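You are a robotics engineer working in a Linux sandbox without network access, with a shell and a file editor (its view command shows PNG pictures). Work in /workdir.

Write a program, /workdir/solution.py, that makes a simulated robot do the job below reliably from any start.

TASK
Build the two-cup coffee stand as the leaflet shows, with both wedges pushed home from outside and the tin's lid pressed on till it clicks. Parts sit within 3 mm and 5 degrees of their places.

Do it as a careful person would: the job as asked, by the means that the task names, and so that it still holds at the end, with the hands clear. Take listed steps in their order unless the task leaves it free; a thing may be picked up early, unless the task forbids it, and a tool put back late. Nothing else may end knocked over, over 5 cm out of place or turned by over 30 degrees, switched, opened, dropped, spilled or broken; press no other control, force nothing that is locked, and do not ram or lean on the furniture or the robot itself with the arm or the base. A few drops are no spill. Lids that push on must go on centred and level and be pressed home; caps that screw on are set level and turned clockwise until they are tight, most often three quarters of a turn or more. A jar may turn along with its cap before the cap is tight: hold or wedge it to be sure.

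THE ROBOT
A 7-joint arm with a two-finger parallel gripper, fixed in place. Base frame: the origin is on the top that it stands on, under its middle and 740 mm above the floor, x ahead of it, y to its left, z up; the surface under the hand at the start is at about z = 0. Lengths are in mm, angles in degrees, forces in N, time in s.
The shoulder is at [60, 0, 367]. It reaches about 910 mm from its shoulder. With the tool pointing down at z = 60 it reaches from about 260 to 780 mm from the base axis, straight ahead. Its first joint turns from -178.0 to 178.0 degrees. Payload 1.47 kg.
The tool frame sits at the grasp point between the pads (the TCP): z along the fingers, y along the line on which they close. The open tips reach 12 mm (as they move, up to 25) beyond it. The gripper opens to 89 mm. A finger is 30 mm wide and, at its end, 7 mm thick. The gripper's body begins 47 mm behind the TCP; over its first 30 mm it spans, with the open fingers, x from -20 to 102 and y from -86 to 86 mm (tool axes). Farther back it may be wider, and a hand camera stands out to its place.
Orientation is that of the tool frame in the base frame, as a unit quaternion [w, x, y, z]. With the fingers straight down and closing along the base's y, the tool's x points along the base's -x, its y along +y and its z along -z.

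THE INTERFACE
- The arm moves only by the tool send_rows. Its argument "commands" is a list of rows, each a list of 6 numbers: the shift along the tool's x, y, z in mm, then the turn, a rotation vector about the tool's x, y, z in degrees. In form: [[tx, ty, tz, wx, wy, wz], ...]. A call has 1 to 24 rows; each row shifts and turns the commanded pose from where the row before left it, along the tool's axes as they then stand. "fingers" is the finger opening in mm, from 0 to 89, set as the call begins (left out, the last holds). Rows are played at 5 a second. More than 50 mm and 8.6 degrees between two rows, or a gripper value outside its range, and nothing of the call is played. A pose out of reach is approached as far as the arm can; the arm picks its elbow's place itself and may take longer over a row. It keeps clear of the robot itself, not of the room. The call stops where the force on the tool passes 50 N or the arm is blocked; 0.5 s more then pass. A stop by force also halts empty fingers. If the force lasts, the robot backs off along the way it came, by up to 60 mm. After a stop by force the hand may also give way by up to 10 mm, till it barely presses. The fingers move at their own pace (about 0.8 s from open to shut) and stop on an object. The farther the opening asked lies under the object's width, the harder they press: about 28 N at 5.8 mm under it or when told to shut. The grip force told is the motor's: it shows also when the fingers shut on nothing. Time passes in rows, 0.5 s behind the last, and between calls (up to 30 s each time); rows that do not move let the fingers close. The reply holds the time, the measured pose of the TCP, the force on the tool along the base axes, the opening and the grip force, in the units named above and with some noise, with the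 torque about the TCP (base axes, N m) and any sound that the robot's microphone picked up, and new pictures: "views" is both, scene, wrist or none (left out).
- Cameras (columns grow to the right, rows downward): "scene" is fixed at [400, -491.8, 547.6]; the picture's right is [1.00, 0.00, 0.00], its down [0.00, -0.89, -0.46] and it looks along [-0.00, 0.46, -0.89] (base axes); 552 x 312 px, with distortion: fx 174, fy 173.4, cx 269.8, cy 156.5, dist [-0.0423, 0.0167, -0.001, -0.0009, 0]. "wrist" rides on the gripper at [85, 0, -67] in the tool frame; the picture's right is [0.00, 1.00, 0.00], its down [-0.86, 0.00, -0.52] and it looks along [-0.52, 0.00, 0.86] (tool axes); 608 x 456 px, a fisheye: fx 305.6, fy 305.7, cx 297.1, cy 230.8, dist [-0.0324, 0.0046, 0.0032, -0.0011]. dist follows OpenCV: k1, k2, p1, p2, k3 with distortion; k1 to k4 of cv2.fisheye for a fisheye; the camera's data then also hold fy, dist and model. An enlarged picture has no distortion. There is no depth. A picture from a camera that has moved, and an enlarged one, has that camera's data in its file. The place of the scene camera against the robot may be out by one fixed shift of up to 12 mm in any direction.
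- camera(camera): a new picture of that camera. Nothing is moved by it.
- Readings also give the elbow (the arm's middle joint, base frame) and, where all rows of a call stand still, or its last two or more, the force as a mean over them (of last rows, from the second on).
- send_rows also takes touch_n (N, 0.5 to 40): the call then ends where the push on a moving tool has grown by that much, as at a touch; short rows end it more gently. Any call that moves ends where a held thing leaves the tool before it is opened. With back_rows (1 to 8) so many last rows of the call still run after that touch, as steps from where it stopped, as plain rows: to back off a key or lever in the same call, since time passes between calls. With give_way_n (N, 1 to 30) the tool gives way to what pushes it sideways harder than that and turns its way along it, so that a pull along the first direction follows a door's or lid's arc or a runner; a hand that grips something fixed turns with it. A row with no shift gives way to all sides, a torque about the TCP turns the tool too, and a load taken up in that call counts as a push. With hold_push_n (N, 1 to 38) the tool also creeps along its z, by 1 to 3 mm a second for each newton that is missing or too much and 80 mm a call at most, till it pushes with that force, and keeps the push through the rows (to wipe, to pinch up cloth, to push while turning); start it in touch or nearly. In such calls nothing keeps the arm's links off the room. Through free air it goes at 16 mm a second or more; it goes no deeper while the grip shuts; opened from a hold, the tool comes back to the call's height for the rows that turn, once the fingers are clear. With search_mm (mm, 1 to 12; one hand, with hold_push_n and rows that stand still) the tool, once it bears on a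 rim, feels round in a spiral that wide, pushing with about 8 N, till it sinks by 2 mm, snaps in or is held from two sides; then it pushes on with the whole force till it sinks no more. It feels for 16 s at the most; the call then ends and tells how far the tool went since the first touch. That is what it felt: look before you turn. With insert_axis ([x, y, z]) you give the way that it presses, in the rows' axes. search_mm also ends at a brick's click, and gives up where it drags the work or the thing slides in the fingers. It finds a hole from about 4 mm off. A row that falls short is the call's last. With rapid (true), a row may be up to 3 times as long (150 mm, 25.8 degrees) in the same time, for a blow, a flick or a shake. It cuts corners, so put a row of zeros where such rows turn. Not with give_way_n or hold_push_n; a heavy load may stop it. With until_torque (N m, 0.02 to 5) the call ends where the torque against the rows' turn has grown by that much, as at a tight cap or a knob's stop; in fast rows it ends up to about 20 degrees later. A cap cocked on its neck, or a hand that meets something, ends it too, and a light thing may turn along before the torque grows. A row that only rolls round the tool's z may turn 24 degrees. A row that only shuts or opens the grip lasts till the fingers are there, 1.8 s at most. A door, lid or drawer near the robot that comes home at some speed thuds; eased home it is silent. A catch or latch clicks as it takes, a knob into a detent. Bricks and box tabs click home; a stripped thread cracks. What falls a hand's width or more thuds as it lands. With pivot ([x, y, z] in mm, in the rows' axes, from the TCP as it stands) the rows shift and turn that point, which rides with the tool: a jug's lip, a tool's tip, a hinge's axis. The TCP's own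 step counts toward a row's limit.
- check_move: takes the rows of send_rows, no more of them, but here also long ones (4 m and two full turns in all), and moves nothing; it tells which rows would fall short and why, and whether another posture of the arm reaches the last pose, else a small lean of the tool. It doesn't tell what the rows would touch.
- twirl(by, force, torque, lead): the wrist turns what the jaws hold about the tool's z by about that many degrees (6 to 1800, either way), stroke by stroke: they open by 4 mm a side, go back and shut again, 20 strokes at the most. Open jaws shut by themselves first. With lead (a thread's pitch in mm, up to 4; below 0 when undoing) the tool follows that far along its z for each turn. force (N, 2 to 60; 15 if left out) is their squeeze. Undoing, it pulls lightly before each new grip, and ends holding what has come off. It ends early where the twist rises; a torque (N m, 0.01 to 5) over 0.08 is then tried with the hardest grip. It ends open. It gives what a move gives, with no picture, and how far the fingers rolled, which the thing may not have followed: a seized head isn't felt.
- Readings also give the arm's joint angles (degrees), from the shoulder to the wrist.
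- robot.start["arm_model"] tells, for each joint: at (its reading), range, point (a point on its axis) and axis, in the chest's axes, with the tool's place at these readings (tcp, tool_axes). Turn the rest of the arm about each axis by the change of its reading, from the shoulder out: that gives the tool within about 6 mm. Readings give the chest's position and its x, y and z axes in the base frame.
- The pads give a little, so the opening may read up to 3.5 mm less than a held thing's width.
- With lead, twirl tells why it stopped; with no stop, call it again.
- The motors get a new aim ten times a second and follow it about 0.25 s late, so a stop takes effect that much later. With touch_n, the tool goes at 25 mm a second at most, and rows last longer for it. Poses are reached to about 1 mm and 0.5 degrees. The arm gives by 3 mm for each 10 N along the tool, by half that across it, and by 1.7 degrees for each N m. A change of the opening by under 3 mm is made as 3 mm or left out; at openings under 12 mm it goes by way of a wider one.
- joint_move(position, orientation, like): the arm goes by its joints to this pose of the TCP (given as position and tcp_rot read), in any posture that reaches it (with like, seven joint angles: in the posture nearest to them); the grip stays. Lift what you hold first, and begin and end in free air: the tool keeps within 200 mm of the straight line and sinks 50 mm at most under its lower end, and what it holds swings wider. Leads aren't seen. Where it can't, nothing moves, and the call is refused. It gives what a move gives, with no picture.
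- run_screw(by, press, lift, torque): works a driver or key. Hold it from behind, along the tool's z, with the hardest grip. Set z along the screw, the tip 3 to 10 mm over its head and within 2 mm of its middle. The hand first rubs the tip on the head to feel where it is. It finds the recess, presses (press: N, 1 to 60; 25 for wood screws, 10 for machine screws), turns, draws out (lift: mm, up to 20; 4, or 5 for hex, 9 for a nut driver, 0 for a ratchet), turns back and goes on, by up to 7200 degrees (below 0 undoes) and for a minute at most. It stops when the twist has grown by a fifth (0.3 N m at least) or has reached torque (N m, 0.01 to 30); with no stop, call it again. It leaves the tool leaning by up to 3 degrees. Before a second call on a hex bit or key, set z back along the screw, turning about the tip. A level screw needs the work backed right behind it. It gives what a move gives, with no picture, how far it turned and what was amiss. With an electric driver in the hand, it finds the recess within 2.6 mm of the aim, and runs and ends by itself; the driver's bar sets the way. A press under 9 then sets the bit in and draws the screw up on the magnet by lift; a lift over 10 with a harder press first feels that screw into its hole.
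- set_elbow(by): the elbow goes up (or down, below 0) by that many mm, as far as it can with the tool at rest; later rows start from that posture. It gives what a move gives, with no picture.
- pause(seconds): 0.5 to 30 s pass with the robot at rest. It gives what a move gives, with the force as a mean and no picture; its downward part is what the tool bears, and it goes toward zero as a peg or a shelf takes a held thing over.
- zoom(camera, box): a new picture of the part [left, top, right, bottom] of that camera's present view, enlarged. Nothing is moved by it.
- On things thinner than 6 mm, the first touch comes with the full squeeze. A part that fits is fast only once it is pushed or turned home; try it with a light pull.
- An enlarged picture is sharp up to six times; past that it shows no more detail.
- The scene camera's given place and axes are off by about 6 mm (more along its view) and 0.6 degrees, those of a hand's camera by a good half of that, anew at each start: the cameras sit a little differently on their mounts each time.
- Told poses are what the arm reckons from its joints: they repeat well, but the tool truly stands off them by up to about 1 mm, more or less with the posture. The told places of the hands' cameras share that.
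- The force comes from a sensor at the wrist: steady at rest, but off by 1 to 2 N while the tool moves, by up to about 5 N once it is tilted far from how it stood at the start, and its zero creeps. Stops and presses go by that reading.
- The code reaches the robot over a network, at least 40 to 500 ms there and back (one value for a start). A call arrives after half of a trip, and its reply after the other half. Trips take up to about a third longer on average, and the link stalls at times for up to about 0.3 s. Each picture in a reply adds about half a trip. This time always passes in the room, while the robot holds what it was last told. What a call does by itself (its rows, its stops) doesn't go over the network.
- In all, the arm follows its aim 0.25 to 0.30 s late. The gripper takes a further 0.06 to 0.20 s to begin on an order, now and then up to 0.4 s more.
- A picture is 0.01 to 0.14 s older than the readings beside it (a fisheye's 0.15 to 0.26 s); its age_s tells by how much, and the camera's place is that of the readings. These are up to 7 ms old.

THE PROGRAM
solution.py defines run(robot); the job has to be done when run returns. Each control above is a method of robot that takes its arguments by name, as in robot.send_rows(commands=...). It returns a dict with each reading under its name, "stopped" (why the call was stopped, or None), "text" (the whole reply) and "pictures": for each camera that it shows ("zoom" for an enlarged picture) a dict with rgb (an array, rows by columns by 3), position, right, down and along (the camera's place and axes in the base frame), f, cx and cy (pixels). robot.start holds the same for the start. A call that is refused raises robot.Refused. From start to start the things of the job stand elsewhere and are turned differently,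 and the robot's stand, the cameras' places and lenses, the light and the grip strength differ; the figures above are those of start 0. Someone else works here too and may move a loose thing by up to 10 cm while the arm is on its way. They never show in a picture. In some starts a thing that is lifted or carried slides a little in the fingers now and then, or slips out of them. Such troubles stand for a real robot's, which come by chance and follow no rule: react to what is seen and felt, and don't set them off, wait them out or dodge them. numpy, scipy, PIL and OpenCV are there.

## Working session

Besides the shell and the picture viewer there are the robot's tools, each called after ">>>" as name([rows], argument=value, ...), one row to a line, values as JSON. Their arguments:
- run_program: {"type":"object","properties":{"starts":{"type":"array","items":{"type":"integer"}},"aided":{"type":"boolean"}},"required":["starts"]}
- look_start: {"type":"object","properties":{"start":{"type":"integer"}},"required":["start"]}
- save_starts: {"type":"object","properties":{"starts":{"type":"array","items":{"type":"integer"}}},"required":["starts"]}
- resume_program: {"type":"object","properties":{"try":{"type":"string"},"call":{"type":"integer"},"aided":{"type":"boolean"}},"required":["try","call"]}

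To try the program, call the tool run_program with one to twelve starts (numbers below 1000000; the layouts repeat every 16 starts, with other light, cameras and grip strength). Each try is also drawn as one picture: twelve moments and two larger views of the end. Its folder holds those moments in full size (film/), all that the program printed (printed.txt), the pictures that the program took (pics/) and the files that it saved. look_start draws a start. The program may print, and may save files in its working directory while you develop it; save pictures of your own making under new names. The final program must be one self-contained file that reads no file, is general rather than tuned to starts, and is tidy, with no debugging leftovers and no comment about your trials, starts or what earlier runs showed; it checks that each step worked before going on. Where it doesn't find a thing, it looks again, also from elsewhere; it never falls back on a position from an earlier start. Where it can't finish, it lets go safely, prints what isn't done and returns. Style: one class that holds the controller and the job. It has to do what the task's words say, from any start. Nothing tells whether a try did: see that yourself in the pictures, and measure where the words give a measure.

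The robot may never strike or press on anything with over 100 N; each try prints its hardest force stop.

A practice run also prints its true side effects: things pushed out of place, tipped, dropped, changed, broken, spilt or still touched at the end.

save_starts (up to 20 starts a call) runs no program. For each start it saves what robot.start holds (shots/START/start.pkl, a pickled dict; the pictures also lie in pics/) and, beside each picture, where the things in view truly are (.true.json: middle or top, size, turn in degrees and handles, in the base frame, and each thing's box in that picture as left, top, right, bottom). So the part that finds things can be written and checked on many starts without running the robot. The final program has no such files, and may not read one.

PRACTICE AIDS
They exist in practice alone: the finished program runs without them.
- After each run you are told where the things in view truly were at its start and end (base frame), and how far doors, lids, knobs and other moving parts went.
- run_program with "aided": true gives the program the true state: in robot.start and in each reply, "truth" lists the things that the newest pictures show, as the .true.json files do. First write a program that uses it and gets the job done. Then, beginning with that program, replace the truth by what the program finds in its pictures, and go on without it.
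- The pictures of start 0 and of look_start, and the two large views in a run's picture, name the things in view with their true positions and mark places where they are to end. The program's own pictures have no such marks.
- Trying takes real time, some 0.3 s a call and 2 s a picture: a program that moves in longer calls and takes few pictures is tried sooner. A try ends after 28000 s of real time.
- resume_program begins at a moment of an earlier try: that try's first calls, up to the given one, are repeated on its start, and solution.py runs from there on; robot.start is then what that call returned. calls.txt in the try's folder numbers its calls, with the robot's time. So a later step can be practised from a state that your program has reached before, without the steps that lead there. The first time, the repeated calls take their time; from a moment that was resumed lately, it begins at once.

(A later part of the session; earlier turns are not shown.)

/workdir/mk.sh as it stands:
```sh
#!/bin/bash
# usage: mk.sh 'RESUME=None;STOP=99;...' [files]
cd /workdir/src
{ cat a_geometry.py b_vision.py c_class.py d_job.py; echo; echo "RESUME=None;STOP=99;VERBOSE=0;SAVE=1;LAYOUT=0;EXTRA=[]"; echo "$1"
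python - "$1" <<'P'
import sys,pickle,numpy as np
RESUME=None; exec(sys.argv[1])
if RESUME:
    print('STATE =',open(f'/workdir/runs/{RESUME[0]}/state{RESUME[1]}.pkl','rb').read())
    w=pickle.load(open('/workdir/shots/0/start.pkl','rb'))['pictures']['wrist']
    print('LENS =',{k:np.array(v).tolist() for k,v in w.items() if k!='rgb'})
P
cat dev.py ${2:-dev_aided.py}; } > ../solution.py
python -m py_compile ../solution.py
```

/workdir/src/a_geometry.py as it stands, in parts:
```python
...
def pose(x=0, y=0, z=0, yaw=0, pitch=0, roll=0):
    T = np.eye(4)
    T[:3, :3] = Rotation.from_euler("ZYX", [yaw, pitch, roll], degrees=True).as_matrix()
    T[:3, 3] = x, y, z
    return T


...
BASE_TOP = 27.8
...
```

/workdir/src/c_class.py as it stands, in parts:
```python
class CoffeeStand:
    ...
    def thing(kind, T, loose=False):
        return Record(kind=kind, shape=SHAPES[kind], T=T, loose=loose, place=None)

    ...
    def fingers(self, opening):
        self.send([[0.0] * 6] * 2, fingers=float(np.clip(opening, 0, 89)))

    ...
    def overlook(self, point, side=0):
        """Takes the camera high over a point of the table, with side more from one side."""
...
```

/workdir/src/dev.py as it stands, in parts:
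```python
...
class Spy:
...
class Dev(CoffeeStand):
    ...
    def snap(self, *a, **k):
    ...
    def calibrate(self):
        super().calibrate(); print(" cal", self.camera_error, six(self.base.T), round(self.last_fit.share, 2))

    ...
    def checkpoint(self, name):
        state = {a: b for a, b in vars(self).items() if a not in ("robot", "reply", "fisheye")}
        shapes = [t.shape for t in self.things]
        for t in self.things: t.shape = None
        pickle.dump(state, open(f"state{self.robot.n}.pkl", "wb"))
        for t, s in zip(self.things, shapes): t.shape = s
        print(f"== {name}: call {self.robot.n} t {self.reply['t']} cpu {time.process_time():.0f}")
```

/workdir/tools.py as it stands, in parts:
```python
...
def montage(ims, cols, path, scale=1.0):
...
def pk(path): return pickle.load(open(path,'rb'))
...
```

View /workdir/tmp/a.png

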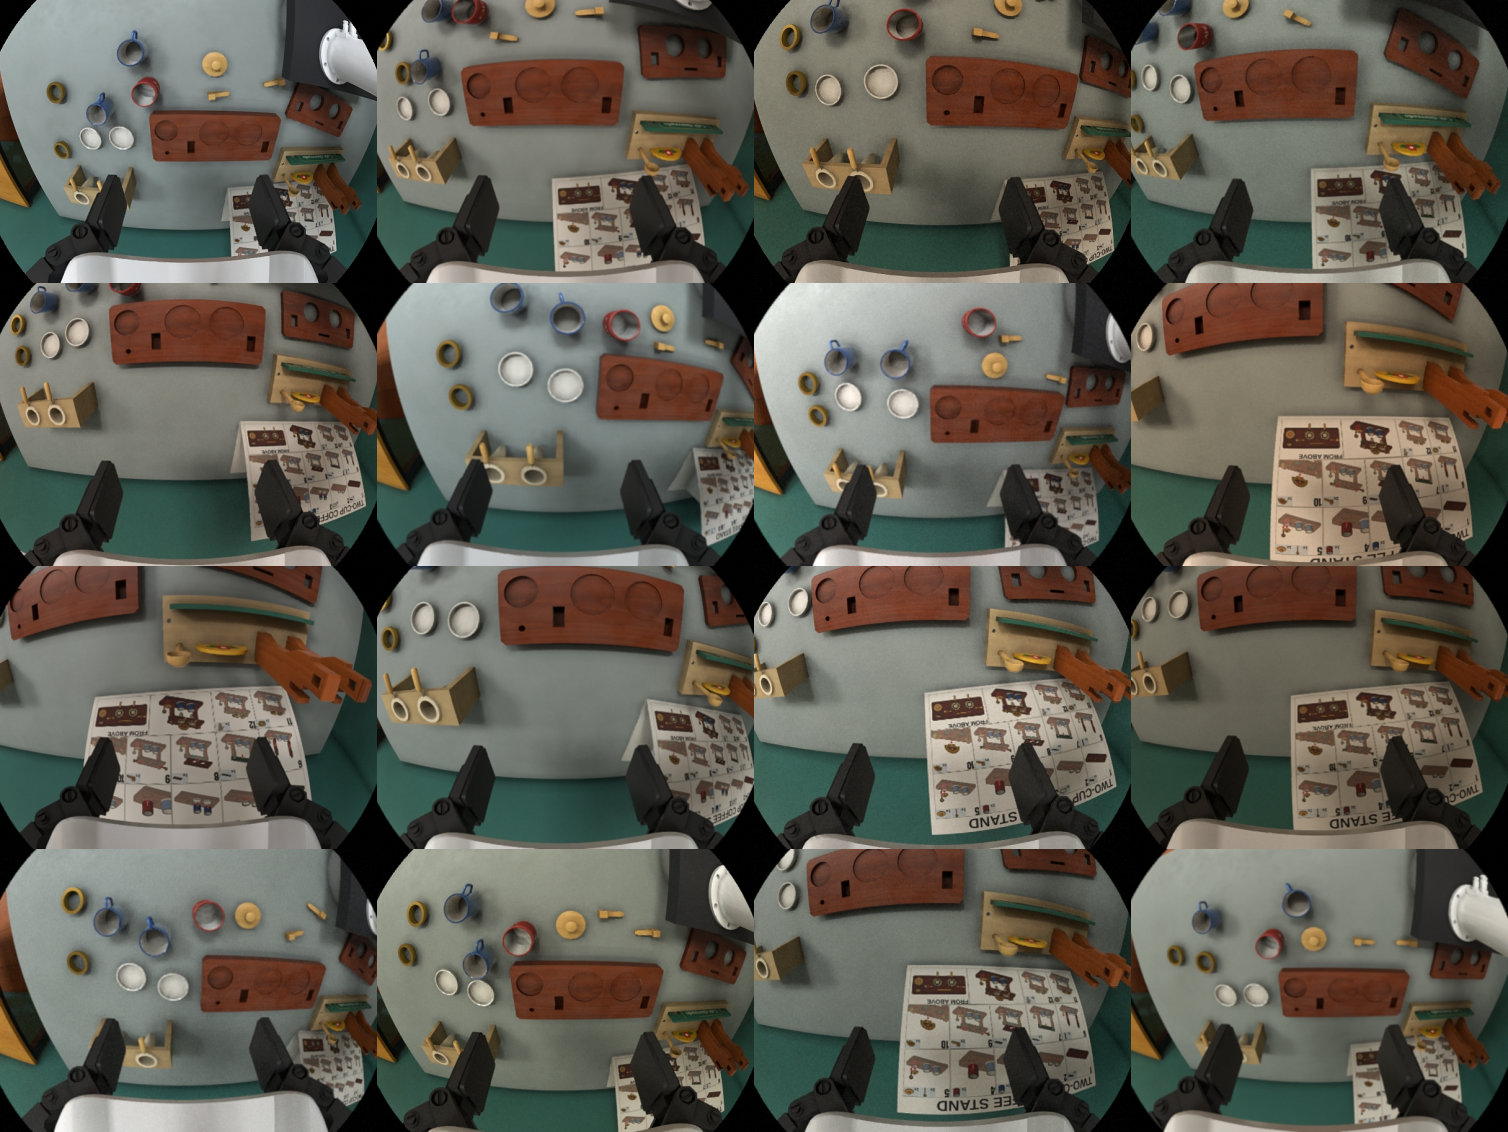

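View /workdir/tmp/b.png

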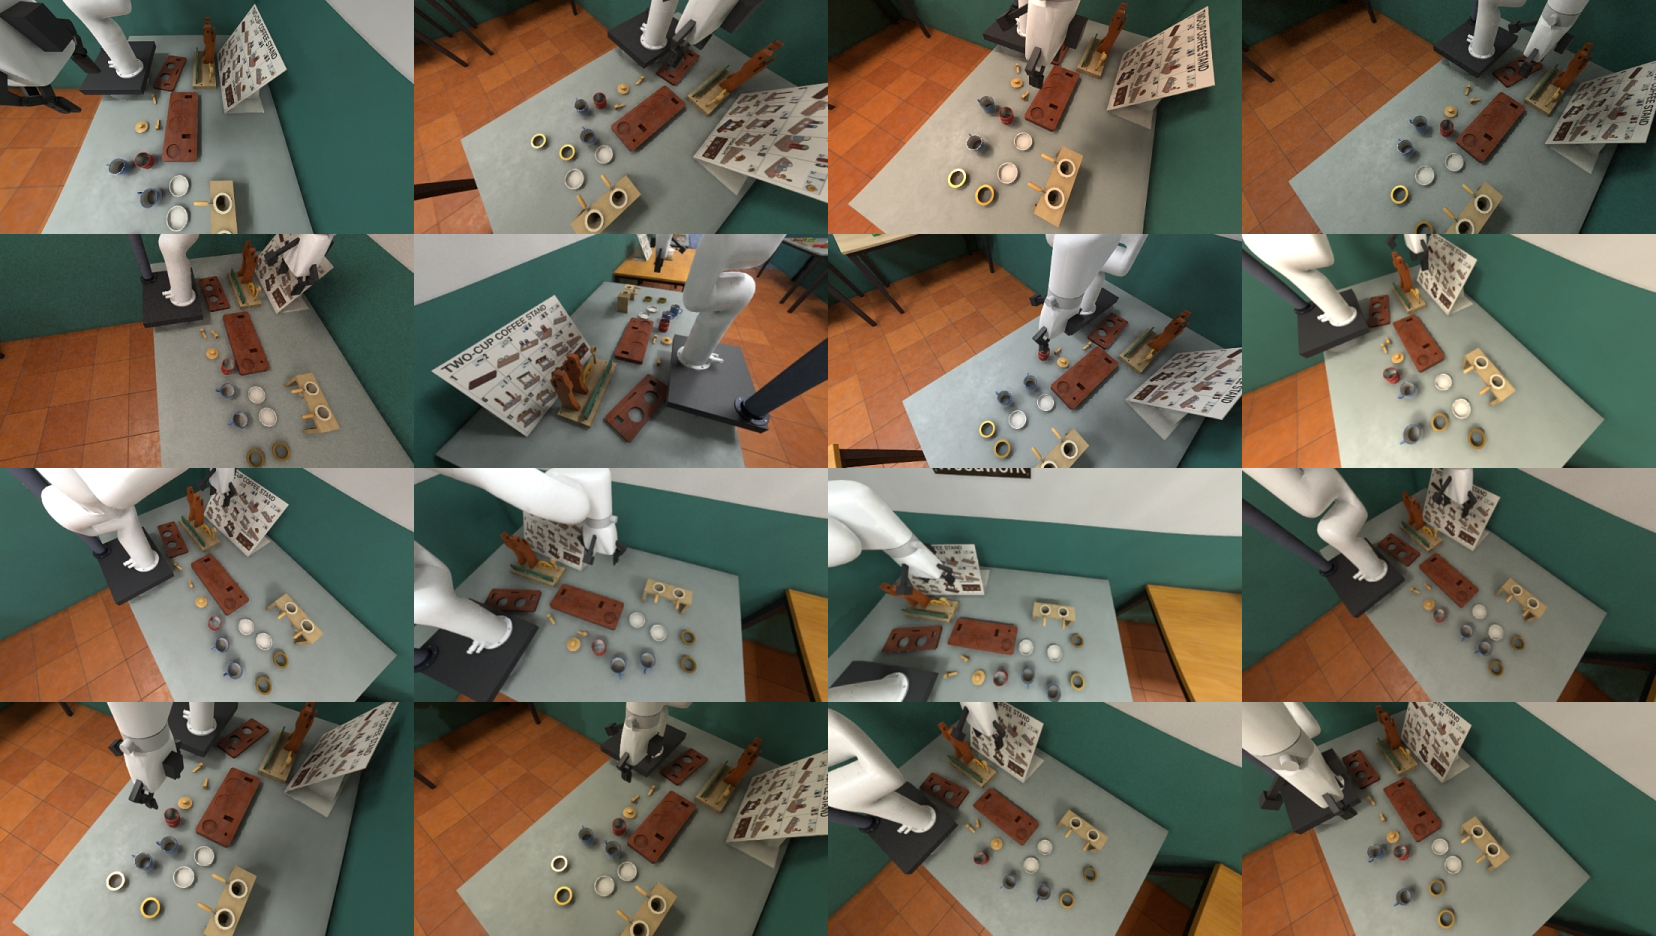

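```bash
cd /workdir && python -c "
from tools import *
import glob
ims=[]
for n in (1,2,3,12,14,16,18,4,6):
    d=pk(f'runs/013_start0/v{n:03d}.pkl'); ims.append(cv2.imdecode(d['rgb'],1)[...,::-1]); print(n,d['told'][:3,3].round(),d['tool'][:3,3].round(),d['told'][:3,2].round(2))
montage(ims,3,'tmp/a.png',0.8)
"; head -c 1500 runs/013_start0/printed.txt; cat shots/0/pics/000_wrist.true.json | head -c 1500
```

```text
== 5 tin: call 198 t 284.7 cpu 0
 grip tin #3 lean 0 yaw 56 spin 30 room 21.4
 v50 tin ok 0.96 at [ 188.19 -415.65    0.     11.23   -0.      0.  ] d [-0.92 -0.48  0.    0.   -0.    0.23] (0.1s)
 v51 tin ok 0.90 at [ 188.27 -415.34    0.     11.26   -0.      0.  ] d [ 0.14  0.28  0.    0.   -0.    0.03] (0.0s)
 v52 held tin ok 0.99 at [ 291.61 -375.62   72.76   29.99   -0.47    0.66] d [-0.32 -0.26  0.01 -0.01 -0.    0.56] (0.2s)
 v53 base ok 0.98 at [ 314.83 -250.72   27.8    -0.02   -0.     -0.  ] d [-0.42  0.35  0.    0.    0.    0.01] (0.0s)
 v54 held tin ok 0.99 at [ 291.08 -376.67   41.93   30.     -0.22    0.2 ] d [ 0.04  0.12 -0.03 -0.   -0.    0.05] (0.1s)
   #221 t315.6 send_ {'touch_n': 5} p[290.8, -376.3, 75.2] F[0.1, -0.2, 0.0] w52.1/27.7 q[-58, 24, 0, 135, -1, 20, 48] stopped in row 9: the force on the tool changed by as much as was asked; th 
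  before press [ 0.06  0.42  0.13 30.02 -0.03 -0.05] (8,) {}
   #222 t317.9 send_ {'hold_push_n': 8} p[291.1, -377.4, 75.2] F[-2.9, 1.0, 8.3] w52.1/28.0 q[-58, 24, -1, 135, -1, 20, 48]  
  after press [ 0.34 -0.83  0.13 29.86  0.07 -0.18]
 v55 tin ok 0.98 at [ 290.59 -377.02   20.31   30.09    0.18    0.42] d [-0.31 -0.18  0.51  0.42  0.18  0.11] (0.1s)
== 6 scoop: call 228 t 325.4 cpu 2
 grip scoop #0 lean 0 yaw 90 spin 0 room 25.0
 v56 scoop ok 1.00 at [445.25 -17.35   5.    -0.17  -0.    -0.  ] d [ 0.35 -0.35 -0.   -0.   -0.   -0.17] (0.1s)
 v57 scoop ok 1.00 at [444.82 -17.87   5.    -0.13  -0.     0.  ] d [-0.43 -0.52{"time_s": 0.0, "things": [{"name": "drip dish", "centre": [319.0, -499.0, 8.0], "size": [70.0, 70.0, 15.0], "yaw": -92.0, "tilt": 0, "foot_top_z": [0.0, 15.0], "box": [176, 200, 218, 241]}, {"name": "enamel cup", "centre": [89.0, -437.0, 29.0], "size": [56.0, 77.0, 58.0], "yaw": -98.0, "tilt": 0, "foot_top_z": [0.0, 58.0], "box": [185, 46, 243, 110]}, {"name": "stand upright", "centre": [440.0, 195.0, 116.0], "size": [18.0, 58.0, 219.0], "yaw": -90.0, "tilt": 0, "foot_top_z": [6.0, 225.0], "box": [514, 258, 592, 359]}, {"name": "locking wedge", "centre": [166.0, -117.0, 12.0], "size": [52.0, 14.0, 24.0], "yaw": -71.0, "tilt": 0, "foot_top_z": [0.0, 24.0], "box": [422, 121, 462, 144]}, {"name": "brass collar", "centre": [174.0, -677.0, 11.0], "size": [60.0, 60.0, 21.0], "yaw": -53.0, "tilt": 0, "foot_top_z": [0.0, 21.0], "box": [72, 128, 108, 169]}, {"name": "flannel coffee sock", "centre": [433.0, -542.0, 72.0], "size": [54.0, 107.0, 106.0], "yaw": -90.0, "tilt": 0, "foot_top_z": [19.0, 125.0], "box": [156, 291, 167, 309]}, {"name": "drip dish", "centre": [320.0, -595.0, 8.0], "size": [70.0, 70.0, 15.0], "yaw": -90.0, "tilt": 0, "foot_top_z": [0.0, 15.0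], "box": [129, 203, 166, 241]}, {"name": "enamel cup", "centre": [221.0, -531.0, 29.0], "size": [56.0, 77.0, 58.0], "yaw": -107.0, "tilt": 0, "foot_top_z": [0.0, 58.0], "box": [138, 146, 187, 204]}, {"name": "stand upright", "centre": [440.0, 130.0, 116.0], "size": [18.0, 58.0, 219.0], "yaw": -90.0, "tilt": 0, "foot_top_z": [Traceback (most recent call last):
  File "<string>", line 6, in <module>
    d=pk(f'runs/013_start0/v{n:03d}.pkl'); ims.append(cv2.imdecode(d['rgb'],1)[...,::-1]); print(n,d['told'][:3,3].round(),d['tool'][:3,3].round(),d['told'][:3,2].round(2))
  File "/workdir/tools.py", line 14, in pk
    def pk(path): return pickle.load(open(path,'rb'))
                                     ~~~~^^^^^^^^^^^
FileNotFoundError: [Errno 2] No such file or directory: 'runs/013_start0/v001.pkl'
```

View /workdir/tmp/a.png

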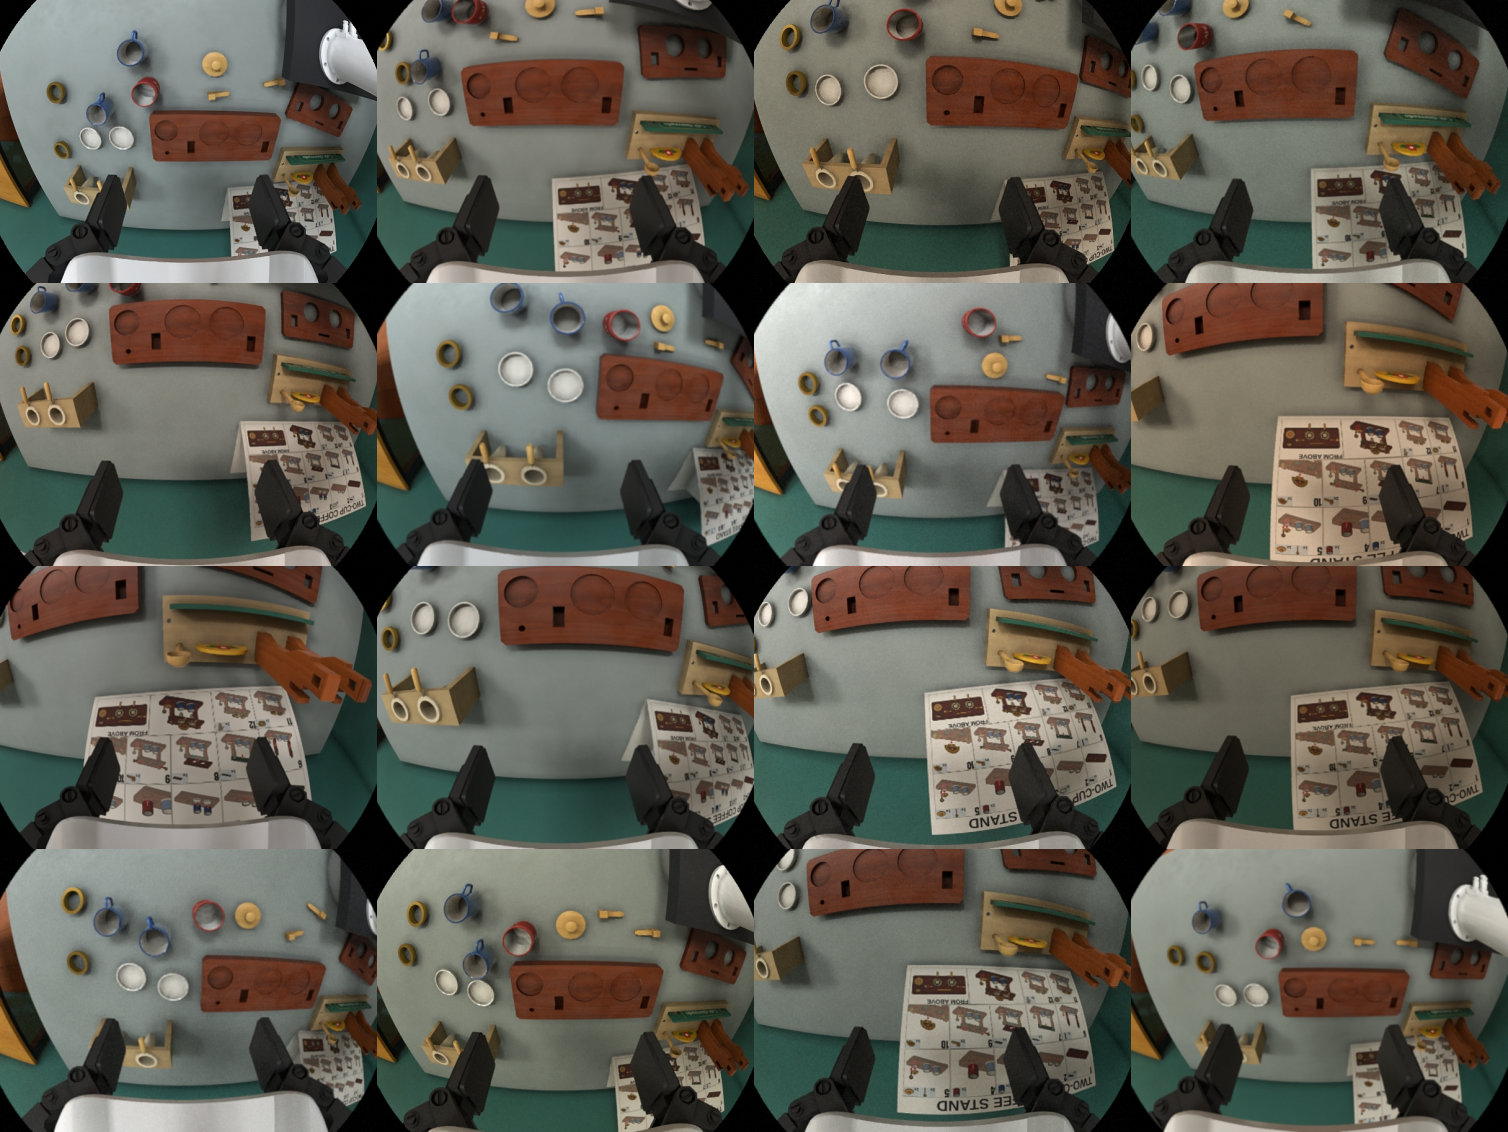

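```bash
cd /workdir && cat > src/dev_collect.py <<'E'

    def build(self):
        self.fingers(89)
        self.snap()
        for y in (150, -100, -350, -600):
            self.overlook(np.array([270., y, 0])); self.snap()
            if y == -100:
                t = [t for t in self.robot.truth if "base" in t["name"]]
                print(t)
        L = 100 * (abs(self.fisheye["position"][1] + 393.4) < 2)
        base = self.thing("base", pose(315 + 3, -250 + L - 3, BASE_TOP, 1)); self.base = base; self.things.append(base)
        self.calibrate()
        for p, side in (((150, -200), 60), ((200, -500), -60), ((400, -600), 60), ((330, 100), -60)):
            self.overlook(np.array([*p, 0.]), side); self.snap()
        self.checkpoint("end")


def run(robot):
    d = Dev(Spy(robot))
    try: d.build()
    except Exception: traceback.print_exc(file=__import__("sys").stdout)
E
python - <<'P'
import re
s=open('/workdir/src/dev.py').read()
print(s[-300:])
P
./mk.sh 'STOP=0' dev_collect.py
```

```text
[t.shape for t in self.things]
        for t in self.things: t.shape = None
        pickle.dump(state, open(f"state{self.robot.n}.pkl", "wb"))
        for t, s in zip(self.things, shapes): t.shape = s
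        print(f"== {name}: call {self.robot.n} t {self.reply['t']} cpu {time.process_time():.0f}")
```

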